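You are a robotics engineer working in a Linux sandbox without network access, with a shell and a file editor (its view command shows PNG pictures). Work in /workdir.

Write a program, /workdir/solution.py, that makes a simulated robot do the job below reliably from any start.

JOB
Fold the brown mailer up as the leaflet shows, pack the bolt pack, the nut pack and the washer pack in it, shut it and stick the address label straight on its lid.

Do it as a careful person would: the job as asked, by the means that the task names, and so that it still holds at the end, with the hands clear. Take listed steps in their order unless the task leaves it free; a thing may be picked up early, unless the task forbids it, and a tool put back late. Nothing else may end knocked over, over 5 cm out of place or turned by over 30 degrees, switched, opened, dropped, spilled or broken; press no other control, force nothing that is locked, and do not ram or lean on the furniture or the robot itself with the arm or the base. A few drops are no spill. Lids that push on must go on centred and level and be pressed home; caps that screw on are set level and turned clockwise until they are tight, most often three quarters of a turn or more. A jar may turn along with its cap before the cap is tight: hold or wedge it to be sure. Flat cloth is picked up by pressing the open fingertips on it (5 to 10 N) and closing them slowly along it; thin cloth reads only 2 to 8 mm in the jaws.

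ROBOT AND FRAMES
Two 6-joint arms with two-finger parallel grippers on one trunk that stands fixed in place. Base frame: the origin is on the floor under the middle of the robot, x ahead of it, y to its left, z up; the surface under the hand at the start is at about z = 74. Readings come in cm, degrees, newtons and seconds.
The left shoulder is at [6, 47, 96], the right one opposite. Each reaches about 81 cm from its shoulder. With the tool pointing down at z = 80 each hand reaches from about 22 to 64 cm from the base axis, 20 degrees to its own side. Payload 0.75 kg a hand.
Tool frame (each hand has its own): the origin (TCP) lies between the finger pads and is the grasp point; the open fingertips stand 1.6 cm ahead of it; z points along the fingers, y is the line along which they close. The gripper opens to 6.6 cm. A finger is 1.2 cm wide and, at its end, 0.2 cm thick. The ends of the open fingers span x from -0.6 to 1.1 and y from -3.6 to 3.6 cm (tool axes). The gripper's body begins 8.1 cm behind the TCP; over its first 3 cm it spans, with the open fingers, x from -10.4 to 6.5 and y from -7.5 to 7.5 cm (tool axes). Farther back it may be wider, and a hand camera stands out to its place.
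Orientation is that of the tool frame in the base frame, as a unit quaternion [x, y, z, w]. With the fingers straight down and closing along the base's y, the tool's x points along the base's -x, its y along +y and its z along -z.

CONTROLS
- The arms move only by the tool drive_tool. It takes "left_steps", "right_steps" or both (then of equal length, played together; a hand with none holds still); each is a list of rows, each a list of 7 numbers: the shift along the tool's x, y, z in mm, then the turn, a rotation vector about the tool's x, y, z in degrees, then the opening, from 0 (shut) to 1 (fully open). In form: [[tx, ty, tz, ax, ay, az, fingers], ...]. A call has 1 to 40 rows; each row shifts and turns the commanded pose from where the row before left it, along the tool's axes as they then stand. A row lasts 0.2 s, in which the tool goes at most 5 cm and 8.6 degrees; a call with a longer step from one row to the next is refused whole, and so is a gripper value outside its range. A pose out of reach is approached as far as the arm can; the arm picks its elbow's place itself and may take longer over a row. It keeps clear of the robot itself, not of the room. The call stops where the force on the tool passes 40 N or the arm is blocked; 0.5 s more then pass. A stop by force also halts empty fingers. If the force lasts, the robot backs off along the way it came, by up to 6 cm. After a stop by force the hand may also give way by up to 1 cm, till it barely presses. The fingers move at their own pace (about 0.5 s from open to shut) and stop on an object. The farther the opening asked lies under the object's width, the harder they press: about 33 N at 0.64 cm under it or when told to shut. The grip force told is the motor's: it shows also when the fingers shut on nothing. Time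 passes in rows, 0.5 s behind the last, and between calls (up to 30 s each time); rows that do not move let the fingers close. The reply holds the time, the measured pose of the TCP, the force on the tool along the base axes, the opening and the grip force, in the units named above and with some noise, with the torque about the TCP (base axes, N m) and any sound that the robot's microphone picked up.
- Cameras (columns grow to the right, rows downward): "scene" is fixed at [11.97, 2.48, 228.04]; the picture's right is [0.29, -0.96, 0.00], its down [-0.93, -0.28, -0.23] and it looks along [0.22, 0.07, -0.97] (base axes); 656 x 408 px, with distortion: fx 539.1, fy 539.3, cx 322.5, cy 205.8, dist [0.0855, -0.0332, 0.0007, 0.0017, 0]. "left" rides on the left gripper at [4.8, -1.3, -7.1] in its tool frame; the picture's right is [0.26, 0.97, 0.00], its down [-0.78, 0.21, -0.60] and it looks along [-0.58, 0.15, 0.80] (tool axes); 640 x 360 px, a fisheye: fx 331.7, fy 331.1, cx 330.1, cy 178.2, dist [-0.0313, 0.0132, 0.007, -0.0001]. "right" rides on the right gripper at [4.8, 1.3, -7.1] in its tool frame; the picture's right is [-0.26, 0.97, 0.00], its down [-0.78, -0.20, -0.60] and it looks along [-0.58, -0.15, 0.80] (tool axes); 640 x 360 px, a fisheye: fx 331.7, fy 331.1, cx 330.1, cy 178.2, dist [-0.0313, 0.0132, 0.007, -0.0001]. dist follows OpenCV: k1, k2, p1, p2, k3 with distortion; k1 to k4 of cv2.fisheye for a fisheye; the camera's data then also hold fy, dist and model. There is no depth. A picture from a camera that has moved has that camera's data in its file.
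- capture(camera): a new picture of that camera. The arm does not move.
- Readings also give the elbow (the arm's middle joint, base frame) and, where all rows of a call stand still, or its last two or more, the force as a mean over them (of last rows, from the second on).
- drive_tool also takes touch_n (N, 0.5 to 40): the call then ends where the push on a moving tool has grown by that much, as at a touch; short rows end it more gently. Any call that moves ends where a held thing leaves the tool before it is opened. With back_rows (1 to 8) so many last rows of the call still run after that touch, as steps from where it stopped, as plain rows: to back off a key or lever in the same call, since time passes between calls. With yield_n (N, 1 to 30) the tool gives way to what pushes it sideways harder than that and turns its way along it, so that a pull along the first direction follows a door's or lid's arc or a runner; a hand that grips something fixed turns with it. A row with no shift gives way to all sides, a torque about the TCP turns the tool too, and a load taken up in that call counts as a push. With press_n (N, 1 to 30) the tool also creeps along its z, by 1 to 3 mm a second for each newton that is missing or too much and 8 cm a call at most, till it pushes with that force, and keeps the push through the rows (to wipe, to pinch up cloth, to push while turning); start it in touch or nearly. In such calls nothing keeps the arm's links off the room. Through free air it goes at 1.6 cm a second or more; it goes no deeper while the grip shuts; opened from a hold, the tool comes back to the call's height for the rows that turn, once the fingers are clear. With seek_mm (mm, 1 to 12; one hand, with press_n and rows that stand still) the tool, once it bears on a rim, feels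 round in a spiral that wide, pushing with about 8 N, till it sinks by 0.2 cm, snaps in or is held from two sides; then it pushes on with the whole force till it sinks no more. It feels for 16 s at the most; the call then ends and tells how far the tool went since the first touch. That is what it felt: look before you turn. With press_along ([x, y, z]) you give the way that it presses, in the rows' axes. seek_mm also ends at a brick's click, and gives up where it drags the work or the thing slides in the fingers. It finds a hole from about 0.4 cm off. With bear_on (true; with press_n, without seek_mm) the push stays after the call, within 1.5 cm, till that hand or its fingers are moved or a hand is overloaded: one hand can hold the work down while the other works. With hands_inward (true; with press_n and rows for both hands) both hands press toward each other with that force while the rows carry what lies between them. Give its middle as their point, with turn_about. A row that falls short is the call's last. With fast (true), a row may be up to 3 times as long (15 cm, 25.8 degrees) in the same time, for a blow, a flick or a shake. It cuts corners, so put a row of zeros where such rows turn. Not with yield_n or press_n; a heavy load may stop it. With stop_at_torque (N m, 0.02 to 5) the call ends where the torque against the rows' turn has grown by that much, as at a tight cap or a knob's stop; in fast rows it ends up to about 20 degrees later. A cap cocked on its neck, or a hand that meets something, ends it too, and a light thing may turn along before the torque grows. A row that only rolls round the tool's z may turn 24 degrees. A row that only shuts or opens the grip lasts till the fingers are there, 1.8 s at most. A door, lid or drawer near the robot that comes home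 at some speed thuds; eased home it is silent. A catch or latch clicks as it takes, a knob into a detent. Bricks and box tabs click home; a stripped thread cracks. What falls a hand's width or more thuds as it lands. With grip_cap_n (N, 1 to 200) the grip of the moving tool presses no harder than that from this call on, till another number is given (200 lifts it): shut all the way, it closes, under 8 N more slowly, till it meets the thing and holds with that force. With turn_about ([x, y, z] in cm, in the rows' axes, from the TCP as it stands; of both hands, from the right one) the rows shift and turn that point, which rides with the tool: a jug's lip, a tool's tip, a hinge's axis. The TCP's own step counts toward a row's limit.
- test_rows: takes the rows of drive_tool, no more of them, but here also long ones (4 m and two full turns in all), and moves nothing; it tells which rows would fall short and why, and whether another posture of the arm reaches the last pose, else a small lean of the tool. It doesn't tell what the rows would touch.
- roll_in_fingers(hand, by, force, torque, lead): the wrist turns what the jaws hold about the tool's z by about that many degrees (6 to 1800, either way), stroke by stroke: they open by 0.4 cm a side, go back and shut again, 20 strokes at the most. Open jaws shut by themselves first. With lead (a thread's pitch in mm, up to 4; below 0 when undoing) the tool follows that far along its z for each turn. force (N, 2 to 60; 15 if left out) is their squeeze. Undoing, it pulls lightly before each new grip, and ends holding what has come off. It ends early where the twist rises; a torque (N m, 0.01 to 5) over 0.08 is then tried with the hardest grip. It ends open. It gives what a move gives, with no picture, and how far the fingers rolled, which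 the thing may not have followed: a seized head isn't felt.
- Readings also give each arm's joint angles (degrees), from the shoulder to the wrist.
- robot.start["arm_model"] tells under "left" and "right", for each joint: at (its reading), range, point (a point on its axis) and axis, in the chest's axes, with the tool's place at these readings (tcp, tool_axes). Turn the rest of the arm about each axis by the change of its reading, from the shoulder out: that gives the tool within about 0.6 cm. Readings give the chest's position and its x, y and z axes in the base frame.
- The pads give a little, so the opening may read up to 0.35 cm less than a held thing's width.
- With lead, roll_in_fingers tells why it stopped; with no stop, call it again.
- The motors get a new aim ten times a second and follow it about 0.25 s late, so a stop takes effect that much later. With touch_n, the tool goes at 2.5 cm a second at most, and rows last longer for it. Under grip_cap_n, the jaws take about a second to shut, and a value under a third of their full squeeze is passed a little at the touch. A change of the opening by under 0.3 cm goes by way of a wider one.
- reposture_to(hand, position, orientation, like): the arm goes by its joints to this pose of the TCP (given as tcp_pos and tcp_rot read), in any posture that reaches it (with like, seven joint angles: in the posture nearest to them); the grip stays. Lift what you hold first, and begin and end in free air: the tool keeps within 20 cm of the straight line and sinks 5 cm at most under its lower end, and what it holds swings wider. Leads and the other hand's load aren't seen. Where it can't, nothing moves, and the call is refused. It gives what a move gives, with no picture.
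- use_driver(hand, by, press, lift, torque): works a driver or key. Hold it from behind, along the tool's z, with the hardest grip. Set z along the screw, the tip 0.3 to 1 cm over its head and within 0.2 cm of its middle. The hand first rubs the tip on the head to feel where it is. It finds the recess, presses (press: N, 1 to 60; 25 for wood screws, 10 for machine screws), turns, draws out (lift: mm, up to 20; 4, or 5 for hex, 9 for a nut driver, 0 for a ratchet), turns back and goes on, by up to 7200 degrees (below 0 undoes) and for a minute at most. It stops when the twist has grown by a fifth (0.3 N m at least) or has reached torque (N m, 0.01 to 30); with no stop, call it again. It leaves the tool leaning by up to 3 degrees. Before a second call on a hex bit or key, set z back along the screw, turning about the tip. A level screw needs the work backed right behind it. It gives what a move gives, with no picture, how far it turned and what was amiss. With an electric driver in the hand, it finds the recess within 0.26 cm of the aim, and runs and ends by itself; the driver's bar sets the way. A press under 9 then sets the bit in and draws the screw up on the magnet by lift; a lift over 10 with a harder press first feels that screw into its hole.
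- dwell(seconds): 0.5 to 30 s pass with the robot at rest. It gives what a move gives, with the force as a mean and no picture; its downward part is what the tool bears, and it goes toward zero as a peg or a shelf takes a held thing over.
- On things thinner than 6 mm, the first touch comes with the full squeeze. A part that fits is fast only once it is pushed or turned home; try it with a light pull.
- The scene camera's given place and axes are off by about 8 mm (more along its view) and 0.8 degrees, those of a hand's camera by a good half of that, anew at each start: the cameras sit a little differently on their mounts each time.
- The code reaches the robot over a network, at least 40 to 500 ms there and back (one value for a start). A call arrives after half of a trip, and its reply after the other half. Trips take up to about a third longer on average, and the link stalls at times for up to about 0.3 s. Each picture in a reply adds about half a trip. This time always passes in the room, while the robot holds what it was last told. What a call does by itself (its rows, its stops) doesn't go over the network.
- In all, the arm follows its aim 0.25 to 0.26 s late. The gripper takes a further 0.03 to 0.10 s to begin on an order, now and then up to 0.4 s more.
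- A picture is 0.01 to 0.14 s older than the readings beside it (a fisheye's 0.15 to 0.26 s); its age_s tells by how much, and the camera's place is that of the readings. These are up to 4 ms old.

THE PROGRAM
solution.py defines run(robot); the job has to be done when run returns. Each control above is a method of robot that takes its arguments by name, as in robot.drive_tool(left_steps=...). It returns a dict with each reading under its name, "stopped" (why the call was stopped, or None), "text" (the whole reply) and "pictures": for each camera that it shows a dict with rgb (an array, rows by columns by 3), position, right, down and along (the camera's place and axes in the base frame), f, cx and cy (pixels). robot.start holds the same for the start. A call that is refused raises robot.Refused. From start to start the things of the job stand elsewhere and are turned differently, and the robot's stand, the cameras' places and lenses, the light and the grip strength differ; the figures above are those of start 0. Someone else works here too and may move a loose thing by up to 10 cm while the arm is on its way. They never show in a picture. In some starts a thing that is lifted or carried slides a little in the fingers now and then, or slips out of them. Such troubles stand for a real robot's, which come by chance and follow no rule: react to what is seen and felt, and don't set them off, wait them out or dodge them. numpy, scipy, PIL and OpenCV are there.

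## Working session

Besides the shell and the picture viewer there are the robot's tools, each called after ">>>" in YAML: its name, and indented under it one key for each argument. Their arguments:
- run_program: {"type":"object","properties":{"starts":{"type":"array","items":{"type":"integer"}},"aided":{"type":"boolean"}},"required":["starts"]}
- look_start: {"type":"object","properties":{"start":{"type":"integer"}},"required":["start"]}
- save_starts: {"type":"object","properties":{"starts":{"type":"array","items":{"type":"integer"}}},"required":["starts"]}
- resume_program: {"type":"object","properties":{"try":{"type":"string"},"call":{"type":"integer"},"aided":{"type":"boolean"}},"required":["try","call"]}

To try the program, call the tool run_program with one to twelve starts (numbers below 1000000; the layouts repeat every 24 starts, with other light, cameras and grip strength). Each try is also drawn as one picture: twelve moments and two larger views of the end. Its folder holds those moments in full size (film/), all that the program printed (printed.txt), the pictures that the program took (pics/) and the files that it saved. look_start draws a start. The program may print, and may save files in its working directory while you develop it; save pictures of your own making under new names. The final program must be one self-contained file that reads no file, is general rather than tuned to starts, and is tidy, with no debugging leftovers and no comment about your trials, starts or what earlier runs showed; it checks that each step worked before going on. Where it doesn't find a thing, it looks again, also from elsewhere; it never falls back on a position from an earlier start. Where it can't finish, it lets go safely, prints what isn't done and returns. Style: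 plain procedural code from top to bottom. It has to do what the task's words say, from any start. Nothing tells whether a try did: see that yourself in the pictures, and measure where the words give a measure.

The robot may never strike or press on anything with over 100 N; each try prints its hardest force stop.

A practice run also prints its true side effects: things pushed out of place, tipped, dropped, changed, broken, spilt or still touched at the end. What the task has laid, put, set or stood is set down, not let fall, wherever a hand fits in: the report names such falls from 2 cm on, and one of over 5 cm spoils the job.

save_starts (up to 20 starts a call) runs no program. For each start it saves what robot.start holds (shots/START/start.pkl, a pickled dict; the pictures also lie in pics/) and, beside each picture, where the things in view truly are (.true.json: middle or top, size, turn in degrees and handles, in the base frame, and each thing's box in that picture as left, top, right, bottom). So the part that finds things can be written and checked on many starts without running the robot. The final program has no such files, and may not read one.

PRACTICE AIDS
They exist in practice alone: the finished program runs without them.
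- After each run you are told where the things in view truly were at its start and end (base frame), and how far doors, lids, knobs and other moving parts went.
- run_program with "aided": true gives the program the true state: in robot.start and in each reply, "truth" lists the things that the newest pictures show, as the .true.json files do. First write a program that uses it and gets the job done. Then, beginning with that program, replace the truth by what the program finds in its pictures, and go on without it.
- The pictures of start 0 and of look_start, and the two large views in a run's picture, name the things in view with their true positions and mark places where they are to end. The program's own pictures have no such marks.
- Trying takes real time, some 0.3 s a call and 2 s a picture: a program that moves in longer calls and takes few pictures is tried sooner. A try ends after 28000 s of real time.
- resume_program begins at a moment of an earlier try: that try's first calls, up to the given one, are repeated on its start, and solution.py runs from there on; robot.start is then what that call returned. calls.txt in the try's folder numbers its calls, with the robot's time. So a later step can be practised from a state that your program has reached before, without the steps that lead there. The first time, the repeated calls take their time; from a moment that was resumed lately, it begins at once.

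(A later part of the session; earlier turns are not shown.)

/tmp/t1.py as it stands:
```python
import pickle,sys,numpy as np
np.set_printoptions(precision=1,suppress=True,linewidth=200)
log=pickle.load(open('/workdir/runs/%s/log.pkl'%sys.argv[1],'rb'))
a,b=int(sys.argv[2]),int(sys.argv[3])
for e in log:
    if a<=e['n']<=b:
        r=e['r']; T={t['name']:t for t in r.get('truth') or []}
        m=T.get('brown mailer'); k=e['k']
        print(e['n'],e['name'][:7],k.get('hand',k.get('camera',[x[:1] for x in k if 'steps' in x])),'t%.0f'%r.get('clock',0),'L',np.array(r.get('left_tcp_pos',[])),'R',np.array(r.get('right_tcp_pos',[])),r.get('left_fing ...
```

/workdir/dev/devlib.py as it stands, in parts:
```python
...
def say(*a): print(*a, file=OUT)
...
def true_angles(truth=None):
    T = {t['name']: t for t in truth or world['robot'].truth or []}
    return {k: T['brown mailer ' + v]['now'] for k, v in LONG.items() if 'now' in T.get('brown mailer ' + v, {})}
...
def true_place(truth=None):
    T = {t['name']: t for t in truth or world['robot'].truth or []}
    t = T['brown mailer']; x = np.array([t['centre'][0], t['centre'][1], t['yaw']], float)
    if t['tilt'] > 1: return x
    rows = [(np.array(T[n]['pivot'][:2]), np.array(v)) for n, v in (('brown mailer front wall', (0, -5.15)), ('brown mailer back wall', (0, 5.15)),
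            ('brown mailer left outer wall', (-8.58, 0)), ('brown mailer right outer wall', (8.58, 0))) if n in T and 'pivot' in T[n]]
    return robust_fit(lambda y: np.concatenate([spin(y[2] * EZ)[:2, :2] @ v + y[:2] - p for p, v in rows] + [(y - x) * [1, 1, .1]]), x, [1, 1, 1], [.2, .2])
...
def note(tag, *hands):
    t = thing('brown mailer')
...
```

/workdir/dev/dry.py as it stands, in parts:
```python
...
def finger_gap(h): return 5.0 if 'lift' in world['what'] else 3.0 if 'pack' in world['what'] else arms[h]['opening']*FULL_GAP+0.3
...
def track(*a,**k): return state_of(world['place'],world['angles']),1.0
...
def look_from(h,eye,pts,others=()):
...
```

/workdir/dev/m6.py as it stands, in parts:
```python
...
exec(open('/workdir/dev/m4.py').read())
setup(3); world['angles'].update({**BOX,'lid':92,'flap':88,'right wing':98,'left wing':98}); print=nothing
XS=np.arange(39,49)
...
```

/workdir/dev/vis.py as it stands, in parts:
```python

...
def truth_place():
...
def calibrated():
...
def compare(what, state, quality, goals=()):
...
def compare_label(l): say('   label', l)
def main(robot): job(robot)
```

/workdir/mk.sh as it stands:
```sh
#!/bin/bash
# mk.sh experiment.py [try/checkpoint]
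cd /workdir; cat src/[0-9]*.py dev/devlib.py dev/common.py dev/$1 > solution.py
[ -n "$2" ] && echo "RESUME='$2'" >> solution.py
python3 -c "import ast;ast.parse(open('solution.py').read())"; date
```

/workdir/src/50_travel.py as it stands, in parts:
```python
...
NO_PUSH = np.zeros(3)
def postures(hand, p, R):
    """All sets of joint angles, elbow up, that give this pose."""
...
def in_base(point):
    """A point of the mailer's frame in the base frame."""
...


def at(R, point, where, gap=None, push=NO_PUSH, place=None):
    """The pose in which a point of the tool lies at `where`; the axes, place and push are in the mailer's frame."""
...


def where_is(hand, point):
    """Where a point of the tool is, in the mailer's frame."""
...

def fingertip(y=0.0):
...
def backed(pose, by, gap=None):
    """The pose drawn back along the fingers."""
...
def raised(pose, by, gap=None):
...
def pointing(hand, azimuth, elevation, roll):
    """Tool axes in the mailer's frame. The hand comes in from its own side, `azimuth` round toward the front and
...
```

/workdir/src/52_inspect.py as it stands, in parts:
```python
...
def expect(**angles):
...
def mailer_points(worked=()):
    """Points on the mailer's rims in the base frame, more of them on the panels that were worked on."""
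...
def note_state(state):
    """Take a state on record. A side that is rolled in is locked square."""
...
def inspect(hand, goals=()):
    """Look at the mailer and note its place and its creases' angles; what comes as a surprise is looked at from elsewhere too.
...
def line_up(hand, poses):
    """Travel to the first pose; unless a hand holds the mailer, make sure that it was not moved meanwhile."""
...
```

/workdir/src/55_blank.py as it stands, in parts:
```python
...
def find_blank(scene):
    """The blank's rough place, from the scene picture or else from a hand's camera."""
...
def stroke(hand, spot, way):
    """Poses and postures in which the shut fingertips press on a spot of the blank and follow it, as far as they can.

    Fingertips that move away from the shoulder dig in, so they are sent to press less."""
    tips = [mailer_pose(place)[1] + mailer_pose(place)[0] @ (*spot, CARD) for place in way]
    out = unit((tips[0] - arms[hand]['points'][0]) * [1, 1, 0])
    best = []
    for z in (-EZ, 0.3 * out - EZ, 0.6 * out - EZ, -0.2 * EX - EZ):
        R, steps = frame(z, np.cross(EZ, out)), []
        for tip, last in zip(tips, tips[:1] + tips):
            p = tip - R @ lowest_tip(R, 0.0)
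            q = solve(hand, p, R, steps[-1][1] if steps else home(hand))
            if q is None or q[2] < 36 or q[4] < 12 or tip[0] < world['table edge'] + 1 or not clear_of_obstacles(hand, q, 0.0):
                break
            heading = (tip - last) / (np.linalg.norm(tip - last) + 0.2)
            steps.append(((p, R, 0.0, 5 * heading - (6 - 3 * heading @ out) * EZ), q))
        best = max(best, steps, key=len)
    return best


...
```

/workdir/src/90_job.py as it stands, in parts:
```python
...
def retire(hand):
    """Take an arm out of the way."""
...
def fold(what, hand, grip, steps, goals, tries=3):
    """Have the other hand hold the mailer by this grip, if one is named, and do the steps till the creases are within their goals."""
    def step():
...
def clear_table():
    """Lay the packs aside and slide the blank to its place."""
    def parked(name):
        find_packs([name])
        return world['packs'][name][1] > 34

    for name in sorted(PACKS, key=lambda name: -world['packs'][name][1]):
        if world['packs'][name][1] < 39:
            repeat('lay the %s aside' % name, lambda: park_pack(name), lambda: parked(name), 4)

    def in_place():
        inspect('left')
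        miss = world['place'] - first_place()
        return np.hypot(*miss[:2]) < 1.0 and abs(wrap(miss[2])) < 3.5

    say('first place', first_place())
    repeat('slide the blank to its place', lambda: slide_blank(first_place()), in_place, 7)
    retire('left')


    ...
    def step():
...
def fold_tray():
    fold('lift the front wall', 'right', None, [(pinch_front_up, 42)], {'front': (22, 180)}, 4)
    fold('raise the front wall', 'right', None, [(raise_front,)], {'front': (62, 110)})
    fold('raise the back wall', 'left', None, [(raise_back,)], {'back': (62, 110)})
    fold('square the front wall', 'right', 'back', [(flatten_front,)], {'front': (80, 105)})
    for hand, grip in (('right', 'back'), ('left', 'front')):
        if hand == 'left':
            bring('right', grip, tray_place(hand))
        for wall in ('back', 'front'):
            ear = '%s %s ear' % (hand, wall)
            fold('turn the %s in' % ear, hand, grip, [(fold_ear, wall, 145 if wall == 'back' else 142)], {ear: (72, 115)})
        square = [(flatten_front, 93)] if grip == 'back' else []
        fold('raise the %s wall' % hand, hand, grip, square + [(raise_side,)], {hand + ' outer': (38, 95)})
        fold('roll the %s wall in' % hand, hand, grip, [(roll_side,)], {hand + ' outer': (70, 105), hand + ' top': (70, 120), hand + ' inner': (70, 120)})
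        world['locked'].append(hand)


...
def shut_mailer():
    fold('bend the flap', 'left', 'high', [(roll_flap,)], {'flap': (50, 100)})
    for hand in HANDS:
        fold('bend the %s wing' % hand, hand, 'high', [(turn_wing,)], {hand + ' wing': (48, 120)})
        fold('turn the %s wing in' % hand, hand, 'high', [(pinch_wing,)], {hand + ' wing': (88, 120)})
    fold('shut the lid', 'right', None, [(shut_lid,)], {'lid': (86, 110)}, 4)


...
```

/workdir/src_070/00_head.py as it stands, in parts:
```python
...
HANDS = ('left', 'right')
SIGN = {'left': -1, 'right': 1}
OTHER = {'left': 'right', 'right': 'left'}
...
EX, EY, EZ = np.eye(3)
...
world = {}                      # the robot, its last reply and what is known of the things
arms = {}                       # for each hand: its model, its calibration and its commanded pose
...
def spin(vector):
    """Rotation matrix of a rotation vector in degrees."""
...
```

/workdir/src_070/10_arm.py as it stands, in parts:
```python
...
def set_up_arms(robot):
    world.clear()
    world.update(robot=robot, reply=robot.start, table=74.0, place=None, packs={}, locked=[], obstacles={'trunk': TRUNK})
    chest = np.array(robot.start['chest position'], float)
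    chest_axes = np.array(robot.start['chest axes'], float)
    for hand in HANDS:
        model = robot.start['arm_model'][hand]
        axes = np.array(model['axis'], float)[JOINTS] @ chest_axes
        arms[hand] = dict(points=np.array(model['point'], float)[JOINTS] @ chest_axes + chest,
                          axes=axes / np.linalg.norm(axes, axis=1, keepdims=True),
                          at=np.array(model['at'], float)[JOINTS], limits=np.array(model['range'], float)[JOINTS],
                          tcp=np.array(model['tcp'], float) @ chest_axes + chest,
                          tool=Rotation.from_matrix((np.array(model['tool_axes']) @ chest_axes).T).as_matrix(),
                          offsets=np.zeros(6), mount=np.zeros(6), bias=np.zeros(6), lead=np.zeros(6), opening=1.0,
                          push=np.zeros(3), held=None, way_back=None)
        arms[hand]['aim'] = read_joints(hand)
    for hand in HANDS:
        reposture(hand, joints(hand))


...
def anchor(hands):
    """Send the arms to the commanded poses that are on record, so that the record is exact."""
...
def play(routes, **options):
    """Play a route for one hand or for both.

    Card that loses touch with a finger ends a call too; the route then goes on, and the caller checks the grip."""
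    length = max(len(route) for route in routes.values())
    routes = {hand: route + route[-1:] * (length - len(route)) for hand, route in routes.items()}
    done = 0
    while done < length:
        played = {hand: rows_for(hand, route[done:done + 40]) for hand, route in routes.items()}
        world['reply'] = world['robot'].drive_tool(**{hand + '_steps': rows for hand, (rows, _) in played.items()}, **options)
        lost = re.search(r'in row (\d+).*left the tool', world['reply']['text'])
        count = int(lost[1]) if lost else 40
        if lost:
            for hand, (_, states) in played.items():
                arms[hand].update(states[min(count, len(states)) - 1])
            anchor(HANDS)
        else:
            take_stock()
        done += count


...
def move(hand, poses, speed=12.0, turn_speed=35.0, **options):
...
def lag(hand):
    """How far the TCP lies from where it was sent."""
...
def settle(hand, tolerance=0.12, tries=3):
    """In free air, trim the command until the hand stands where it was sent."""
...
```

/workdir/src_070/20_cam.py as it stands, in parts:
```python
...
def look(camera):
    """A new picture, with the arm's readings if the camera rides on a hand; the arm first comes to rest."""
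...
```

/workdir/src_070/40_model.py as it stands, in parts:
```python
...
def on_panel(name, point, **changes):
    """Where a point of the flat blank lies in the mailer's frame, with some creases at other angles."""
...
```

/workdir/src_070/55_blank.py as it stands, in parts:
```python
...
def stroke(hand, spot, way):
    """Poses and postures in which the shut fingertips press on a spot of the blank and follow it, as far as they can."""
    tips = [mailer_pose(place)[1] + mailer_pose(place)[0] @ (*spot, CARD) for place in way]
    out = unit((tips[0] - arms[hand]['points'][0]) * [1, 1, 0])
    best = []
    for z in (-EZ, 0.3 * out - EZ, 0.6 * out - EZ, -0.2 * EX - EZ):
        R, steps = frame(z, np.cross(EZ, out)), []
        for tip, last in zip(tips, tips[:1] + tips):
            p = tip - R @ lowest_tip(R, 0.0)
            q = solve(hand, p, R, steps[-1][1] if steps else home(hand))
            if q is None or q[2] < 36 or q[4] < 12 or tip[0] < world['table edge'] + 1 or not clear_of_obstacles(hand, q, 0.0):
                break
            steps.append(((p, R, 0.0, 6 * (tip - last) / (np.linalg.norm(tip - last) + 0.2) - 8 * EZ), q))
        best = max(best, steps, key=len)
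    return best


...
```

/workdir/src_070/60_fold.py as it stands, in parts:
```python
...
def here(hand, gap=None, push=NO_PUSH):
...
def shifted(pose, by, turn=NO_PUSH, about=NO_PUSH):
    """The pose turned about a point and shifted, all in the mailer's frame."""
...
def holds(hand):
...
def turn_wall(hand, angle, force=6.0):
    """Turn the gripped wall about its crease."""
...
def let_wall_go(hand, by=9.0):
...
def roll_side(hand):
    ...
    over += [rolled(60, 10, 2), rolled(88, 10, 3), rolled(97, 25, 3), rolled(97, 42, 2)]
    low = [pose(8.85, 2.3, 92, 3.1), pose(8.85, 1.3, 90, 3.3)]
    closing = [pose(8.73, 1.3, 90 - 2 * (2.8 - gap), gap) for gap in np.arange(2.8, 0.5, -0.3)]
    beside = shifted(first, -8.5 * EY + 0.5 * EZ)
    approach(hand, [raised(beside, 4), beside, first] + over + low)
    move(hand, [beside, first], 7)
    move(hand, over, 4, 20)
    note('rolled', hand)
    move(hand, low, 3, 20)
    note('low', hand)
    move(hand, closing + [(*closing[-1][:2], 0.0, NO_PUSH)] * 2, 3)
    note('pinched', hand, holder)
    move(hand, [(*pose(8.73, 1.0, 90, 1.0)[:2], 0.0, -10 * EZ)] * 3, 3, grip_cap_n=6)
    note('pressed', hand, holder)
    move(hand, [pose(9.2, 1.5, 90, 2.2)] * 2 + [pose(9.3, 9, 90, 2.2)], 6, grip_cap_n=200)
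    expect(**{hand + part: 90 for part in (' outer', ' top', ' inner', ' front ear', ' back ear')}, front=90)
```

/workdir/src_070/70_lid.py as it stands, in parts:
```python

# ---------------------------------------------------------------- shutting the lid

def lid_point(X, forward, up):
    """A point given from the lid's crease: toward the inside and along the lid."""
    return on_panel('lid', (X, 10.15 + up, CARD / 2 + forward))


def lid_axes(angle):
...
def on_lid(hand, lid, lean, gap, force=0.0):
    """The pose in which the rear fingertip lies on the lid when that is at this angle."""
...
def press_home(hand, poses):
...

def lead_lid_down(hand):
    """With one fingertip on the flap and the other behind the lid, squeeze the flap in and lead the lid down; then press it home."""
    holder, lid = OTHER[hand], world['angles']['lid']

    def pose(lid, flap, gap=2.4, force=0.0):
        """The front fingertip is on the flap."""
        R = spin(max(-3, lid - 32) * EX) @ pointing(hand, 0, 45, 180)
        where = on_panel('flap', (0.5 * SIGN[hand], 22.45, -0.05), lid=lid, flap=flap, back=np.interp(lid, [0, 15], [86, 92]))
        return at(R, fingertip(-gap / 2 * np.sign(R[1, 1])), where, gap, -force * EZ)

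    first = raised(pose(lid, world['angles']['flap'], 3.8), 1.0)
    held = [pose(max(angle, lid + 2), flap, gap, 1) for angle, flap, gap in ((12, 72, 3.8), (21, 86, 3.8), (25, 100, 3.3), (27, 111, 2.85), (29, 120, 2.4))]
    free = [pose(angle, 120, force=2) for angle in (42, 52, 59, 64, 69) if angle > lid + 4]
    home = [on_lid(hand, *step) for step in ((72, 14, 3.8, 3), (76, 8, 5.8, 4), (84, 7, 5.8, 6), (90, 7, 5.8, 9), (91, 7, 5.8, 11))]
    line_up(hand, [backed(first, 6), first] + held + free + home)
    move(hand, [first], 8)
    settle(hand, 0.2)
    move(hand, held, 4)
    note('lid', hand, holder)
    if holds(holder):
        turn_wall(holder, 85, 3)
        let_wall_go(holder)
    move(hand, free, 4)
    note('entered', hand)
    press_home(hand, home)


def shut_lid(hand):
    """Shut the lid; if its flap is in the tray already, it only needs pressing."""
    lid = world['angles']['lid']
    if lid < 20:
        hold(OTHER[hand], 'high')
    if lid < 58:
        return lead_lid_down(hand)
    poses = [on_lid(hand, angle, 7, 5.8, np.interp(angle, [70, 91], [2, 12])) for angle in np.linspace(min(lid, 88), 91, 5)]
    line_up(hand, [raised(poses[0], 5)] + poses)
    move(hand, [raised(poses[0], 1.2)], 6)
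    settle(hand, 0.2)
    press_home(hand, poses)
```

```bash
cd /workdir; cat > /tmp/t7.py <<'E'
import re,glob,sys
for f in sorted(sum([glob.glob('/workdir/runs/%s_start*/out.txt'%p) for p in sys.argv[1:]],[])):
    t=open(f).read(); s=f.split('/')[-2].replace('start','')
    m=re.search(r'^\d+ t\d+ lid r.*',t,re.M)
    if not m: continue
    rest=t[m.start():]
    def g(l,k): 
        x=re.search(r' %s=(-?\d+)'%k,l); return x[1] if x else '?'
    for tag in ('lid','entered','home'):
        l=re.search(r'^\d+ t\d+ %s r lag(\[.*?\]) F(\[.*?\]) g([\d.]+)( BODY \w+ \S+)?.*'%tag,rest,re.M)
        if l and tag!='home': s+=' |%s g%s%s l%s tf%s'%(re.sub(r'\s+',' ',l[1]),l[3],l[4] or '',g(l[0],'l'),g(l[0],'tf'))
        elif l: s+=' fw%s'%g(l[0],'fw')
    after=rest[l.end():] if l else ''
    n=re.search(r"'lid': \((\d+), (\d+)",after) or re.search(r' (l)=(\d+)',after)
    fl=re.findall(r'^\d+ t\d+ flap l.* tf=(\d+)',t,re.M); w=re.findall(r'DONE turn the right wing in.* tf=(\d+)',t)
    print(s,'=>',n[2] if n else '?','flap',fl,w)
E
python3 /tmp/t7.py 069 070 071
```

```text
069_1 |[0.6 0.2 0.9] g3.12 l25 tf107 |[-0. 0.2 -0.1] g3.08 l73 tf110 fw86 => 92 flap ['110'] []
069_11 |[0.3 0.1 0.6] g3.20 l26 tf110 |[-0.3 0.1 -0.2] g3.12 l75 tf105 fw85 => 93 flap ['111'] []
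069_16 |[0.3 0.1 0.7] g3.16 l29 tf102 |[-0.3 0.4 0.1] g3.10 l73 tf98 fw85 => 92 flap ['112'] []
069_17 |[0.2 0. 0.5] g3.43 l29 tf98 |[-0.3 0.1 -0.1] g3.08 l73 tf99 fw85 => 92 flap ['112'] []
069_2 |[0.3 0.1 0.4] g3.00 l32 tf108 |[-0.1 0.3 -0.2] g3.10 l73 tf121 fw86 => 91 flap ['110'] []
069_4 |[0.3 0.1 0.7] g3.11 l30 tf104 |[-0.5 0.3 0. ] g3.05 l76 tf76 fw86 => 71 flap ['111'] []
069_5 |[0.4 0.1 0.8] g2.95 l27 tf106 |[-0.1 0.4 -0. ] g3.01 l74 tf98 fw85 => 92 flap ['110'] []
069_6 |[0.3 0.3 0.8] g3.12 l28 tf100 |[-0.3 0.6 -0. ] g3.06 l75 tf78 fw85 => 69 flap ['112'] []
069_8 |[0.3 0.1 0.6] g3.38 l28 tf102 |[-0.2 0.2 -0.2] g3.02 l75 tf97 fw85 => 92 flap ['110'] []
070_10 |[0.4 0.3 0.9] g2.21 l29 tf116 |[ 0.1 0.2 -0. ] g2.52 l72 tf131 fw86 => 92 flap ['112'] []
070_12 |[0.7 0.1 1.5] g2.53 l24 tf105 |[-0.3 0.2 -0.1] g2.42 l74 tf115 fw85 => 92 flap ['112'] []
070_14 |[0.6 0.1 0.9] g2.52 l25 tf118 |[-0.1 0.4 -0.1] g2.54 l74 tf120 fw85 => 92 flap ['112'] []
070_15 |[0.3 0.2 0.8] g2.51 l28 tf115 |[-0.3 -0.1 -0.3] g2.53 l76 tf110 fw85 => 92 flap ['111'] []
070_18 |[-0. 0.4 0.9] g2.42 l30 tf108 |[-0.3 0.3 0. ] g2.48 l74 tf97 fw84 => 92 flap ['112'] []
070_19 |[0.7 0. 1.1] g2.48 l24 tf114 |[-0.1 0.4 0.1] g2.55 l72 tf117 fw85 => 92 flap ['111'] []
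070_20 |[0.7 0.2 1. ] g2.51 l25 tf116 |[ 0.1 0.6 -0. ] g2.57 l74 tf118 fw85 => 91 flap ['112'] []
070_21 |[ 0.5 -0. 0.9] g2.33 l27 tf121 |[ 0.1 -0. -0. ] g2.58 l74 tf123 fw85 => 91 flap ['111'] []
070_22 |[ 0.3 -0. 0.9] g2.50 l26 tf118 |[-0.1 0.1 -0.1] g2.57 l74 tf120 fw85 => 92 flap ['110'] []
070_23 |[0.2 0.3 0.9] g2.45 l29 tf107 |[-0.4 0.6 -0. ] g2.50 l75 tf98 fw85 => 92 flap ['111'] []
070_7 |[0.4 0.1 1. ] g2.31 l27 tf116 |[-0.3 0.3 0.1] g2.50 l73 tf125 fw86 => 92 flap ['110'] []
071_105 |[ 0.6 -0.2 0.8] g2.70 l25 tf123 |[-0. 0.2 0.1] g2.47 l70 tf144 fw85 => 74 flap ['110'] []
071_107 |[0.4 0. 1. ] g1.70 l30 tf124 |[-0.1 0.2 0.1] g2.00 l71 tf152 fw85 => 76 flap ['110'] []
071_109 |[0.3 0.2 0.8] g2.27 l28 tf120 |[-0.3 0.1 -0. ] g2.50 l74 tf120 fw87 => 92 flap ['111'] []
071_96 |[0.6 0.3 0.3] g2.44 l26 tf131 |[0.4 0.8 0.2] g2.58 l68 tf138 fw86 => 75 flap ['113'] []
071_98 |[0.2 0.1 1.2] g2.48 l26 tf107 |[-0.3 0.3 0. ] g2.48 l74 tf106 fw85 => 92 flap ['111'] []
```

```bash
cd /workdir; cat src/45_track.py
```

```text
# ---------------------------------------------------------------- seeing the mailer

def rim_table(spacing=0.8):
    """Points round every panel of the flat blank: the panel's number, the point and the way out of the panel."""
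    rows = []
    for number, panel in enumerate(PANELS.values()):
        for first, last, out in zip(panel['corners'], np.roll(panel['corners'], -1, axis=0), panel['out']):
            count = max(1, round(np.linalg.norm(last - first) / spacing))
            rows += [(number, *(first + (k + 0.5) / count * (last - first)), CARD / 2, *out, 0) for k in range(count)]
    rows = np.array(rows)
    return rows[:, 0].astype(int), rows[:, 1:4], rows[:, 4:]


RIM_PANELS, RIM_POINTS, RIM_OUT = rim_table()
FIRST_CREASE = 6                # a state holds x, y and yaw, a lift and two tilts, and then the creases' angles


def state_of(place, angles):
    return np.r_[place, 0, 0, 0, [angles[name] for name in CREASES]]


def panel_poses(state):
    """The turns and shifts that take the flat blank's panels to the base frame."""
    frames = folded(dict(zip(CREASES, state[FIRST_CREASE:]))).values()
    turn = spin(state[2] * EZ) @ spin([state[4], state[5], 0])
    return turn @ np.array([R for R, _ in frames]), np.array([p for _, p in frames]) @ turn.T + [*state[:2], world['table'] + state[3]]


def placed(poses, panels, points):
    return np.einsum('nij,nj->ni', poses[0][panels], points) + poses[1][panels]


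def card_depths(poses, eye, rays, margin):
    """How far each ray runs before it meets card."""
    depths = np.full(len(rays), 999.0)
    for R, p, panel in zip(*poses, PANELS.values()):
        start, along = (eye - p) @ R, rays @ R
        depth = (CARD / 2 - start[2]) / (along[:, 2] + 1e-9)
        inside = np.max((start[:2] + depth[:, None] * along[:, :2]) @ panel['out'].T - panel['reach'], axis=1) < margin
        depths = np.where(inside & (depth > 0), np.minimum(depths, depth), depths)
    return depths


def as_view(picture):
    """A picture with its camera's pose and the maps in which card is looked for."""
    r, g, b = np.moveaxis(cv2.GaussianBlur(picture['rgb'], (0, 0), 0.8), 2, 0)
    total = r + g + b + 20
    red, yellow = (r - g) / total, (g - b) / total
    card = (red > 0.028) & (yellow > 0.02) & (yellow < 0.17) & (total > 75)
    mat = (red < -0.04) & (yellow > 0) & (total > 90)
    pale = ~card & ~mat & (total > 430)
    eye, axes = camera_pose(picture)
    return dict(picture, eye=eye, axes=axes, red=red, light=np.log(total), card=card.astype(np.float32),
                robot=cv2.erode((~card & ~mat & ~pale).astype(np.float32), np.ones((3, 3), np.uint8)),
                votes=(card - 1.5 * mat - 1.0 * pale).astype(np.float32))


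def pixels_in(view, points):
    return to_pixels(view, (points - view['eye']) @ view['axes'])


def sample(image, pixels):
    pixels = np.asarray(pixels, np.float32).reshape(len(pixels), -1, 2)
    return cv2.remap(image, pixels[..., 0], pixels[..., 1], cv2.INTER_LINEAR)


def contour(view, poses):
    """The points of the panels' rims at which the view should show card end, and how they lie in it."""
    turns = poses[0][RIM_PANELS]
    out, normal = np.einsum('nij,nj->ni', turns, RIM_OUT), turns[:, :, 2]
    along = np.cross(normal, out)
    points = placed(poses, RIM_PANELS, RIM_POINTS)
    across = np.cross(along, points - view['eye'])
    across *= (np.sign(np.sum(across * out, axis=1)) / np.linalg.norm(across, axis=1))[:, None]
    face = CARD / 2 * np.sign(np.sum(across * normal, axis=1))[:, None]
    points = points + face * normal
    depth = np.linalg.norm(points - view['eye'], axis=1)
    rays = (points - view['eye']) / depth[:, None]
    hidden = card_depths(poses, view['eye'], rays, 0.1) < depth - 0.6
    beyond = card_depths(poses, view['eye'], rays + 0.25 * across / depth[:, None], 0.1)
    pixels, ahead, aside = (pixels_in(view, points + step) for step in (0, 0.1 * along, 0.1 * across))
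    length = np.linalg.norm(ahead - pixels, axis=1) + 1e-6
    normals = (ahead - pixels)[:, ::-1] * [1, -1] / length[:, None]
    normals *= np.sign(np.sum(normals * (aside - pixels), axis=1))[:, None]
    keep = ~hidden & (beyond > depth + 0.9) & np.all((pixels > 4) & (pixels < np.array(view['card'].shape[::-1]) - 5), axis=1)
    return dict(panels=RIM_PANELS[keep], points=(RIM_POINTS + face * EZ)[keep], pixels=pixels[keep], normals=normals[keep],
                length=8 * length[keep], on_card=beyond[keep] < 999)


def edges_near(view, rim, reach):
    """For each point of a contour: how far out the best edge within reach lies, how clear it is, and whether the robot hides the spot."""
    steps = np.arange(-reach - 3, reach + 4)
    spots = rim['pixels'][:, None] + steps[:, None] * rim['normals'][:, None]
    red, light, card, robot = (sample(view[name], spots) for name in ('red', 'light', 'card', 'robot'))
    redder, lighter = ((line[:, :-4] + line[:, 1:-3] - line[:, 3:-1] - line[:, 4:]) / 2 for line in (red, light))
    strength = np.where(rim['on_card'][:, None], np.abs(lighter) / 0.4, redder / 0.12 + np.maximum(-lighter, 0) * (red[:, 4:] > -0.03))
    strength = np.maximum(strength, 0) * card[:, :-4] * (1 - robot[:, 4:])
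    best = 1 + np.argmax((np.tanh(strength) * (1 - 0.4 * (steps[2:-2] / (reach + 1)) ** 2))[:, 1:-1], axis=1)
    before, peak, after = (strength[np.arange(len(best)), best + k] for k in (-1, 0, 1))
    fine = np.clip(0.5 * (before - after) / np.minimum(before - 2 * peak + after, -1e-3), -0.7, 0.7)
    return steps[2:-2][best] + fine, np.tanh(peak), robot[:, reach:reach + 7].max(axis=1) > 0.5


def agreement(views, state):
    """How well a state explains the views, and the share of its visible outline that lies on an edge."""
    poses, score, found, due = panel_poses(state), 0.0, 0.0, 1e-6
    for view in views:
        shape = np.zeros(view['votes'].shape, np.uint8)
        pixels = np.round(pixels_in(view, placed(poses, RIM_PANELS, RIM_POINTS))).astype(np.int32)
        for number in range(len(PANELS)):
            cv2.fillPoly(shape, [pixels[RIM_PANELS == number]], 1)
        score += cv2.mean(view['votes'], shape)[0] * cv2.countNonZero(shape) / 8
        rim = contour(view, poses)
        if len(rim['panels']):
            _, strength, hidden = edges_near(view, rim, 2)
            score += np.sum((strength - 0.3) * rim['length'] * ~hidden)
            outline = rim['length'] * ~hidden * ~rim['on_card']
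            found, due = found + outline @ (strength > 0.4), due + outline.sum()
    return score, found / max(due, 200)


def refine(views, state, centre, spread, reaches=(14, 8, 5, 3)):
    """Draw the state's contours onto the edges near them, and a wall that is held into the fingers."""
    grips = [(list(PANELS).index(arms[hand]['wall']), tool_pose(hand)[0] + tool_pose(hand)[1] @ fingertip()) for hand in HANDS if holds(hand)]
    for reach in reaches:
        poses, matches = panel_poses(state), []
        for view in views:
            rim = contour(view, poses)
            if len(rim['panels']):
                offsets, strength, hidden = edges_near(view, rim, reach)
                weight = 0.01 * rim['length'] * strength ** 2 * (strength > 0.3) * ~hidden * np.where(rim['on_card'], 0.4, 1.0)
                matches.append((view, rim, offsets, weight))

        def misses(x):
            poses = panel_poses(x)
            edges = [np.sum((pixels_in(view, placed(poses, rim['panels'], rim['points'])) - rim['pixels']) * rim['normals'], axis=1) - offsets
                     for view, rim, offsets, _ in matches]
            return np.concatenate(edges + [[4 * ((tip - poses[1][wall]) @ poses[0][wall][:, 2] - CARD / 2) for wall, tip in grips]])

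        if matches:
            weights = np.concatenate([match[3] for match in matches] + [np.full(len(grips), 4.0)])
            state = robust_fit(misses, state, spread, [0.5 + 0.2 * reach], centre, weights)
    return state


def search_place(view, state):
    """The few places within a hand's reach of this state at which its shape best covers card in the view."""
    poses = panel_poses(state)
    middles = np.array([np.r_[panel['corners'].mean(axis=0), CARD / 2] for panel in PANELS.values()])[RIM_PANELS]
    inner = placed(poses, RIM_PANELS, RIM_POINTS + 0.25 * (middles - RIM_POINTS))[::4]
    outer = placed(poses, RIM_PANELS, RIM_POINTS + 1.5 * RIM_OUT)
    rays = (outer - view['eye']) / np.linalg.norm(outer - view['eye'], axis=1, keepdims=True)
    outer = outer[card_depths(poses, view['eye'], rays, 0.8) == 999][::2]
    points = np.vstack([inner, outer]) - [*state[:2], 0]
    weights = np.r_[np.full(len(inner), 1 / len(inner)), np.full(len(outer), -0.6 / max(1, len(outer)))]
    shifts = np.array([(x, y, 0) for x in np.arange(-13, 13.1, 1.3) for y in np.arange(-13, 13.1, 1.3)]) + [*state[:2], 0]
    votes, rated = cv2.blur(view['votes'], (7, 7)), []
    for turn in np.arange(-48, 49, 8):
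        scores = sample(votes, pixels_in(view, shifts[:, None] + points @ spin(turn * EZ).T)) @ weights
        rated.append((scores.max(), np.r_[shifts[np.argmax(scores), :2], state[2] + turn, state[3:]]))
    return [found for _, found in sorted(rated, key=lambda pair: -pair[0])[:3]]


def crease_spreads(angles, worked):
    return [15.0 if name in worked else 1.2 if abs(angles[name]) < 8 else 3.0 for name in CREASES]


def track(pictures, worked=(), guesses=(), search=True):
    """The state that best explains the pictures, and how much of its outline they bear out.

    The creases that were worked on are tried at all angles; the guesses are other sets of angles to start from."""
    views, angles = [as_view(picture) for picture in pictures], world['angles']
    known = state_of(world['place'], {name: angle if abs(angle) >= 8 or name in worked else 0.0 for name, angle in angles.items()})
    spread = np.r_[2.0, 2.0, 8.0, 0.12, 0.5, 0.5, crease_spreads(angles, worked)]

    def best_of(starts):
        fits = [refine(views, start, start, spread) for start in starts]
        return max(((*agreement(views, fit), fit) for fit in fits), key=lambda rated: rated[0])

    def with_angles(state, changes):
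        return state_of(state[:3], {**dict(zip(CREASES, known[FIRST_CREASE:])), **changes})

    best = best_of([known] + [with_angles(known, guess) for guess in guesses])
    if search and best[1] < 0.75:
        starts = [with_angles(place, guess) for place in search_place(views[0], known) for guess in ({}, *guesses)]
        best = max(best, best_of(starts), key=lambda rated: rated[0])
    for name in worked:
        index, tries = FIRST_CREASE + CREASES.index(name), []
        for angle in np.arange(-4, 93 if name == 'lid' else 130, 4):
            tries.append(best[2].copy())
            tries[-1][index] = angle
        other = max(tries, key=lambda state: agreement(views, state)[0])
        if abs(other[index] - best[2][index]) > 4:
            other = best_of([with_angles(other, {crease: other[FIRST_CREASE + CREASES.index(crease)] for crease in worked})])
            best = other if other[0] > best[0] + 10 else best
    return best[2], best[1]
```

```bash
cd /workdir; python3 /tmp/t1.py 071_start107 467 477 | cut -c1-150; python3 - <<'E'
import pickle
log=pickle.load(open('/workdir/runs/071_start107/log.pkl','rb'))
print([(e['n'],list(e['r'].get('pictures',{}))) for e in log if 467<=e['n']<=477])
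E
```

```text
467 repostu right t880 L [36.   5.8 78.2] R [49.7 -4.3 98.2] 0.26 3.81 ([43.5, 1.9, 74.1], -88.0, 0) 
468 drive_t ['r'] t882 L [36.   5.8 78.2] R [49.7 -0.2 94. ] 0.26 3.81 ([43.5, 1.9, 74.2], -88.0, 0) 
469 drive_t ['r'] t885 L [36.   5.8 78.2] R [43.8 -0.2 89.1] 0.26 1.7 ([43.5, 1.9, 74.1], -88.0, 0) 
470 drive_t ['l'] t886 L [35.9  5.8 78.2] R [43.9 -0.2 88.9] 0.26 2.48 ([43.5, 1.8, 74.2], -88.0, 0) stopped in row 3 (right hand): the held thing lef
471 repostu left t888 L [35.9  5.8 78.2] R [44.1 -0.2 89. ] 0.22 2.44 ([43.4, 1.8, 74.2], -89.0, 0) 
472 repostu right t889 L [35.8  5.8 78.2] R [43.9 -0.2 88.7] 0.22 2.26 ([43.4, 1.8, 74.1], -89.0, 0) 
473 drive_t ['l'] t891 L [35.4  5.7 78.2] R [43.7 -0.2 88.5] 0.22 2.77 ([43.3, 1.8, 74.1], -89.0, 0) 
474 drive_t ['l'] t894 L [35.2 12.4 85.9] R [43.5 -0.2 88.3] 2.52 2.48 ([42.7, 1.8, 74.1], -92.0, 0) 
475 drive_t ['r'] t898 L [35.2 12.4 86. ] R [40.5 -0.7 82.7] 2.52 2.0 ([42.5, 1.7, 74.1], -93.0, 0) 
476 drive_t ['r'] t901 L [35.2 12.4 86. ] R [38.4 -0.4 81. ] 2.52 5.77 ([42.5, 1.9, 74.1], -93.0, 0) 
477 dwell [] t906 L [35.2 12.4 86.1] R [38.5 -0.4 81. ] 2.52 5.77 ([42.5, 1.9, 74.1], -93.0, 0) 
[(467, []), (468, []), (469, []), (470, []), (471, []), (472, []), (473, []), (474, []), (475, []), (476, []), (477, [])]
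```

```bash
cd /workdir; python3 - <<'E'
def sub(f,a,b):
    s=open(f).read(); assert s.count(a)==1,(f,a,s.count(a)); open(f,'w').write(s.replace(a,b))
# the press on the blank as it was
sub('src/55_blank.py','''            heading = (tip - last) / (np.linalg.norm(tip - last) + 0.2)
            steps.append(((p, R, 0.0, 5 * heading - (6 - 3 * heading @ out) * EZ), q))
''','''            steps.append(((p, R, 0.0, 6 * (tip - last) / (np.linalg.norm(tip - last) + 0.2) - 8 * EZ), q))
''')
sub('src/55_blank.py','''as far as they can.

    Fingertips that move away from the shoulder dig in, so they are sent to press less."""''','''as far as they can."""''')
sub('src/90_job.py','''    def in_place():
        inspect('left')
''','''    def in_place():
        try:
            inspect('left')
        except Setback:
            for hand in HANDS:
                retire(hand)
            world['place'] = find_blank(look('scene'))
            inspect('left')
''')
sub('src/90_job.py',"in_place, 7)","in_place, 10)")
# the tab's click
sub('src/10_arm.py','''        lost = re.search(''','''        world['clicked'] |= 'heard: click' in world['reply']['text']
        lost = re.search(''')
sub('src/10_arm.py',"locked=[], obstacles","locked=set(), clicked=False,\n                 obstacles")
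sub('src/60_fold.py','''    move(hand, low, 3, 20)
''','''    world['clicked'] = False
    move(hand, low, 3, 20)
''')
sub('src/60_fold.py','''    move(hand, [pose(9.2, 1.5, 90, 2.2)] * 2''','''    if world['clicked']:
        world['locked'].add(hand)
    move(hand, [pose(9.2, 1.5, 90, 2.2)] * 2''')
sub('src/90_job.py',"world['locked'].append(hand)","world['locked'].add(hand)")
s=open('src/70_lid.py').read()
a=s.index('def lead_lid_down'); b=s.index('def shut_lid')
s=s[:a]+'''def lower_lid(hand, goal):
    """Lead the lid in the fingers on down to this angle, by what the other hand's camera shows.

    A flap that is squeezed in too little misses the tray; one that is squeezed in too much no longer holds the lid shut."""
    state, quality = track([look(OTHER[hand])], ['lid', 'flap'], search=False)
    tag('lid', {'lid': 0, 'flap': 0})
    compare('lid', state, quality, ['flap'])
    if quality > 0.6:
        note_state(state)
    angles = world['angles']
    deeper = np.clip(0.04 * (TUCK - angles['flap']), -0.8, 0.8)
    start = shifted(here(hand, None, -2 * EZ), -deeper * lid_axes(0)[:, 2])
    move(hand, [shifted(start, NO_PUSH, turn * EX, lid_point(0, 0, 0)) for turn in np.linspace(0, goal - angles['lid'], 4)], 4)
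    note('lowered', hand)
    expect(lid=goal, flap=TUCK)


def lead_lid_down(hand):
    """With one fingertip on the flap and the other behind the lid, squeeze the flap in and lead the lid down; then press it home."""
    holder, lid = OTHER[hand], world['angles']['lid']

    def pose(lid, flap, gap=3.0, force=0.0):
        """The front fingertip is on the flap."""
        R = spin(max(-3, lid - 32) * EX) @ pointing(hand, 0, 45, 180)
        where = on_panel('flap', (0.5 * SIGN[hand], 22.6, -0.05), lid=lid, flap=flap, back=np.interp(lid, [0, 15], [86, 92]))
        return at(R, fingertip(-gap / 2 * np.sign(R[1, 1])), where, gap, -force * EZ)

    def home():
        return [on_lid(hand, *step) for step in ((74, 14, 3.8, 3), (77, 8, 5.8, 4), (84, 7, 5.8, 6), (90, 7, 5.8, 9), (91, 7, 5.8, 11))]

    first = raised(pose(lid, world['angles']['flap'], 3.8), 1.0)
    held = [pose(max(angle, lid + 2), flap, gap, 1) for angle, flap, gap in ((12, 72, 3.8), (21, 86, 3.8), (25, 100, 3.4), (29, TUCK, 3.0))]
    later = [pose(angle, TUCK) for angle in (50, 70)]
    line_up(hand, [backed(first, 6), first] + held + later + home())
    move(hand, [first], 8)
    settle(hand, 0.2)
    move(hand, held, 4)
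    note('lid', hand, holder)
    if holds(holder):
        turn_wall(holder, 85, 3)
        let_wall_go(holder)
    expect(lid=max(29, lid + 2), flap=TUCK, back=91)
    look_from(holder, in_base((21 * SIGN[holder], -12, 14)), mailer_points(['flap']), [q for step in later for q in postures(hand, *step[:2])])
    for goal in (46, 56, 73):
        lower_lid(hand, max(goal, world['angles']['lid']))
    note('entered', hand)
    press_home(hand, home())


'''+s[b:]
s=s.replace('''shutting the lid

def lid_point''','''shutting the lid

TUCK = 112                      # the flap's angle while it enters the tray


def lid_point''')
open('src/70_lid.py','w').write(s)
E
cat > dev/lid.py <<'E'
exec(open('/workdir/dev/vis.py').read().replace('def main','def main0'))
def main(robot):
    world['clicked']=False; world['locked']=set(world['locked'])
    anchor(HANDS)
    fold('shut the lid', 'right', None, [(shut_lid,)], {'lid': (86, 110)}, 1)
E
grep -h "CHECK turn_the_right_wing" runs/071_start{96,105,107,98,109}/out.txt; ./mk.sh lid.py 071_start107/turn_the_right_wing_in
```

```text
CHECK turn_the_right_wing_in call 491 t 822.1
CHECK turn_the_right_wing_in call 522 t 1096.7
CHECK turn_the_right_wing_in call 465 t 876.3
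CHECK turn_the_right_wing_in call 526 t 970.5
CHECK turn_the_right_wing_in call 487 t 800.5
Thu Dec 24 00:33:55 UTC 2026
```

```bash
cd /workdir; cat >> dev/lid.py <<'E'
RESUME='071_start%s/turn_the_right_wing_in'%re.search(r'start(\d+)',os.getcwd())[1]
E
./mk.sh lid.py
```

```text
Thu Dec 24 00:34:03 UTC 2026
```

>>> resume_program:
  try: "071_start107"
  call: 465
  aided: true

```text
start 107: the program ran to its end; ended at 929 s after 32 calls; force stops 0; side effects: none; picture: runs/072_start107/film.png
truly, at the start (base frame, cm): brown mailer middle [30.1, 2.2, 74.1], turned -82.0 degrees; bolt pack middle [46.0, 26.0, 75.0], turned 56.0 degrees; brown mailer inside top [30.5, 2.3, 74.3], turned -82.0 degrees; nut pack middle [60.7, 34.5, 74.9], turned 49.0 degrees; washer pack middle [49.6, 16.9, 74.9], turned -40.0 degrees; address label middle [43.7, -35.5, 81.5], turned -99.0 degrees; brown mailer right back ear middle [39.0, -7.1, 74.1], turned to 0.0 degrees (shut 90.0, open 0.0); brown mailer right outer wall middle [31.7, -8.8, 74.1], turned to -0.0 degrees (shut 90.0, open 0.0); brown mailer right wall top middle [32.1, -11.6, 74.1], turned to -0.0 degrees (shut 90.0, open 0.0); brown mailer back wall middle [37.7, 3.3, 74.1], turned to -0.0 degrees (shut 90.0, open 0.0); brown mailer right inner wall middle [32.5, -14.3, 74.1], turned to 0.0 degrees (shut 90.0, open 0.0); brown mailer right lid wing middle [46.5, -4.7, 74.1], turned to 0.0 degrees (shut 90.0, open 0.0); brown mailer right front ear middle [24.1, -9.2, 74.1], turned to -0.0 degrees (shut 90.0, open 0.0); brown mailer lid middle [45.1, 4.4, 74.1], turned to -0.0 degrees (shut 90.0, open 0.0); brown mailer front wall middle [22.5, 1.1, 74.1], turned to 0.0 degrees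 (shut 90.0, open 0.0); brown mailer left back ear middle [36.0, 13.7, 74.1], turned to 0.0 degrees (shut 90.0, open 0.0)
truly, at the end (base frame, cm): brown mailer middle [41.8, 2.2, 74.1], turned -92.0 degrees; bolt pack middle [42.6, 5.7, 75.3], turned -5.0 degrees; brown mailer inside top [42.2, 2.2, 74.3], turned -92.0 degrees; nut pack middle [42.2, -0.3, 75.2], turned -3.0 degrees; washer pack middle [42.5, 5.3, 77.2], turned 176.0 degrees; address label middle [43.7, -35.5, 81.5], turned -99.0 degrees; brown mailer left wall top middle [42.1, 10.5, 79.2], turned to 84.4 degrees (shut 90.0, open 0.0); brown mailer left front ear middle [38.9, 10.6, 76.7], turned to 89.4 degrees (shut 90.0, open 0.0); brown mailer left outer wall middle [42.1, 10.8, 76.7], turned to 89.4 degrees (shut 90.0, open 0.0); brown mailer left inner wall middle [42.1, 10.1, 76.8], turned to 94.7 degrees (shut 90.0, open 0.0); brown mailer left lid wing middle [42.1, 9.4, 77.1], turned to 95.7 degrees (shut 90.0, open 0.0); brown mailer right wall top middle [41.4, -6.1, 79.1], turned to 94.2 degrees (shut 90.0, open 0.0); brown mailer right front ear middle [38.3, -6.0, 76.7], turned to 89.4 degrees (shut 90.0, open 0.0); brown mailer right lid wing middle [41.5, -5.1, 77.1], turned to 96.6 degrees (shut 90.0, open 0.0); brown mailer front wall middle [36.4, 2.4, 76.6], turned to 84.7 degrees (shut 90.0, open 0.0); brown mailer right outer wall middle [41.4, -6.4, 76.7], turned to 89.4 degrees (shut 90.0, open 0.0)
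truly, parts that move: brown mailer right back ear turns from 90 (shut) to 0 (open) degrees: 0 at the start, 0 to 152.8 on the way, 89.4 at the end; brown mailer right outer wall turns from 90 (shut) to 0 (open) degrees: -0 at the start, -0.2 to 90.5 on the way, 89.4 at the end; brown mailer right wall top turns from 90 (shut) to 0 (open) degrees: -0 at the start, -0.3 to 98.9 on the way, 94.2 at the end; brown mailer back wall turns from 90 (shut) to 0 (open) degrees: -0 at the start, -0 to 130 on the way, 91.4 at the end; brown mailer right inner wall turns from 90 (shut) to 0 (open) degrees: 0 at the start, 0 to 109.3 on the way, 85 at the end; brown mailer right lid wing turns from 90 (shut) to 0 (open) degrees: 0 at the start, -1.3 to 167.1 on the way, 96.6 at the end; brown mailer right front ear turns from 90 (shut) to 0 (open) degrees: -0 at the start, -26.2 to 167.5 on the way, 89.4 at the end; brown mailer lid turns from 90 (shut) to 0 (open) degrees: -0 at the start, -0.8 to 91.3 on the way, 91.3 at the end
```

```bash
cd /workdir; cat > /tmp/o.sh <<'E'
#!/bin/bash
for d in "$@"; do echo == $d; cat /workdir/runs/$d/out.txt | sed -E 's/ (lfe|lbe|low|lwt|liw|rfe|rbe|row|rwt|riw|llw|rlw)=[^ ]*//g' | grep -v -E "^CHECK|^END" | cut -c1-170; done
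E
chmod +x /tmp/o.sh; /tmp/o.sh $(ls runs | tail -1)
```

```text
== 072_start107
472 t888 lid r lag[0.5 0.  0.8] F[ 1 -1  9] g2.85 l lag[ 0.2 -0.2  0. ] F[ 0  1 16] g0.26 | ([43.5, 1.9, 74.1], -88.0, 0) fw=90 l=26 tf=110
   lid 480 [ 41.9   1.5 -92.7] q0.90 err[ 0.1 -0.2 -0.6] {'flap': (122, 132), 'back': (91, 92), 'lid': (23, 22)}
481 t902 lowered r lag[ 0.5 -0.   0.2] F[6 4 0] g3.03 | ([42.2, 1.8, 74.1], -93.0, 0) fw=86 bw=92 l=40 tf=131
   lid 483 [ 41.8   1.4 -92.8] q0.93 err[ 0.1 -0.2 -0.1] {'flap': (115, 131), 'back': (91, 92), 'lid': (40, 40)}
484 t907 lowered r lag[ 0.4  0.  -0. ] F[1 0 6] g3.07 | ([42.2, 1.8, 74.1], -93.0, 0) fw=86 bw=92 l=60 tf=130
   lid 486 [ 41.8   1.4 -92.9] q0.96 err[ 0.1 -0.2 -0.2] {'flap': (128, 129), 'back': (91, 92), 'lid': (60, 60)}
487 t910 lowered r lag[ 0.5 -0.1  0.1] F[ 0 -2  7] g3.03 | ([41.7, 1.8, 74.1], -92.0, 0) fw=86 bw=92 l=72 tf=128
487 t910 entered r lag[ 0.5 -0.1  0.1] F[ 0 -2  7] g3.03 | ([41.7, 1.8, 74.1], -92.0, 0) fw=86 bw=92 l=72 tf=128
488 t914 home r lag[0.3 0.1 0.2] F[-7 -9 18] g5.81 | ([41.7, 2.1, 74.1], -92.0, 0) fw=85 bw=92 l=91 tf=88
   inspect 497 [ 41.1   2.  -92.7] q0.98 err[-0.2  0.  -0.7] {'lid': (90, '?'), 'back': (91, '?')}
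497 t929 DONE shut the lid  | ([41.8, 2.2, 74.1], -92.0, 0) fw=85
```

```bash
cd /workdir; cat > dev/lid2.py <<'E'
exec(open('/workdir/dev/vis.py').read().replace('def main','def main0'))
class Done(Exception): pass
def let_wall_go(hand,by=9):
    if arms[hand]['held'] is None: return
    arms[hand]['held']=None
    def n(t):
        T=true_place(); say(t,T.round(2),'L',where_is('left',fingertip()).round(2),'R',where_is('right',fingertip()).round(2),finger_gap('left'),finger_gap('right'),{k:v for k,v in true_angles().items() if k in('lid','flap','front','left wing')})
    n('before')
    move(hand,[here(hand)]*2); n('unloaded')
    move(hand,[here(hand,1.2)]*3); n('1.2')
    move(hand,[here(hand,2.5)]*3); n('2.5')
    for k in range(5): move(hand,[backed(here(hand),1.5)],9); n('back')
    look('left');look('right')
    raise Done
def main(robot):
    world['clicked']=False; world['locked']=set(world['locked'])
    anchor(HANDS); say(world['place'],arms['left']['held'],world['frame'],true_place())
    try: shut_lid('right')
    except Done: pass
RESUME='071_start%s/turn_the_right_wing_in'%re.search(r'start(\d+)',os.getcwd())[1]
E
./mk.sh lid2.py
```

```text
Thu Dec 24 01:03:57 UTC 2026
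```

>>> resume_program:
  try: "071_start107"
  call: 465
  aided: true

```text
start 107: the program ran to its end; ended at 905 s after 20 calls; force stops 0; side effects: sp box lid is still touched; sp box flap is still touched; picture: runs/073_start107/film.png
truly, at the start (base frame, cm): brown mailer middle [30.1, 2.2, 74.1], turned -82.0 degrees; bolt pack middle [46.0, 26.0, 75.0], turned 56.0 degrees; brown mailer inside top [30.5, 2.3, 74.3], turned -82.0 degrees; nut pack middle [60.7, 34.5, 74.9], turned 49.0 degrees; washer pack middle [49.6, 16.9, 74.9], turned -40.0 degrees; address label middle [43.7, -35.5, 81.5], turned -99.0 degrees; brown mailer right back ear middle [39.0, -7.1, 74.1], turned to 0.0 degrees (shut 90.0, open 0.0); brown mailer right outer wall middle [31.7, -8.8, 74.1], turned to -0.0 degrees (shut 90.0, open 0.0); brown mailer right wall top middle [32.1, -11.6, 74.1], turned to -0.0 degrees (shut 90.0, open 0.0); brown mailer back wall middle [37.7, 3.3, 74.1], turned to -0.0 degrees (shut 90.0, open 0.0); brown mailer right inner wall middle [32.5, -14.3, 74.1], turned to 0.0 degrees (shut 90.0, open 0.0); brown mailer right lid wing middle [46.5, -4.7, 74.1], turned to 0.0 degrees (shut 90.0, open 0.0); brown mailer right front ear middle [24.1, -9.2, 74.1], turned to -0.0 degrees (shut 90.0, open 0.0); brown mailer lid middle [45.1, 4.4, 74.1], turned to -0.0 degrees (shut 90.0, open 0.0); brown mailer front wall middle [22.5, 1.1, 74.1], turned to 0.0 degrees (shut 90.0, open 0.0); brown mailer left back ear middle [36.0, 13.7, 74.1], turned to 0.0 degrees (shut 90.0, open 0.0)
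truly, at the end (base frame, cm): brown mailer middle [41.7, 1.9, 74.1], turned -96.0 degrees; bolt pack middle [42.7, 5.3, 75.3], turned -9.0 degrees; brown mailer inside top [42.1, 1.9, 74.3], turned -96.0 degrees; nut pack middle [42.0, -0.5, 75.2], turned -7.0 degrees; washer pack middle [42.6, 4.9, 77.2], turned 173.0 degrees; address label middle [43.7, -35.5, 81.5], turned -99.0 degrees; brown mailer tuck flap middle [42.7, 1.8, 86.6], turned to 137.4 degrees (shut 90.0, open 0.0); brown mailer lid middle [45.1, 1.5, 83.9], turned to 16.7 degrees (shut 90.0, open 0.0); brown mailer right lid wing middle [42.6, -5.5, 83.4], turned to 96.6 degrees (shut 90.0, open 0.0); brown mailer left wall top middle [42.6, 10.1, 79.2], turned to 83.9 degrees (shut 90.0, open 0.0); brown mailer left front ear middle [39.5, 10.5, 76.7], turned to 89.4 degrees (shut 90.0, open 0.0); brown mailer left lid wing middle [44.2, 9.0, 83.4], turned to 95.9 degrees (shut 90.0, open 0.0); brown mailer left outer wall middle [42.6, 10.5, 76.7], turned to 89.4 degrees (shut 90.0, open 0.0); brown mailer left inner wall middle [42.5, 9.8, 76.8], turned to 95.2 degrees (shut 90.0, open 0.0); brown mailer right wall top middle [40.8, -6.3, 79.1], turned to 94.6 degrees (shut 90.0, open 0.0); brown mailer back wall middle [46.7, 1.4, 76.7], turned to 91.5 degrees (shut 90.0, open 0.0)
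truly, parts that move: brown mailer right back ear turns from 90 (shut) to 0 (open) degrees: 0 at the start, 0 to 0 on the way, 0 at the end; brown mailer right outer wall turns from 90 (shut) to 0 (open) degrees: -0 at the start, -0 to -0 on the way, -0 at the end; brown mailer right wall top turns from 90 (shut) to 0 (open) degrees: -0 at the start, -0 to 94.6 on the way, 94.6 at the end; brown mailer back wall turns from 90 (shut) to 0 (open) degrees: -0 at the start, -0 to 91.5 on the way, 91.5 at the end; brown mailer right inner wall turns from 90 (shut) to 0 (open) degrees: 0 at the start, 0 to 84.5 on the way, 84.5 at the end; brown mailer right lid wing turns from 90 (shut) to 0 (open) degrees: 0 at the start, 0 to 96.7 on the way, 96.6 at the end; brown mailer right front ear turns from 90 (shut) to 0 (open) degrees: -0 at the start, -0 to -0 on the way, -0 at the end; brown mailer lid turns from 90 (shut) to 0 (open) degrees: -0 at the start, -0.8 to 27.4 on the way, 16.7 at the end
```

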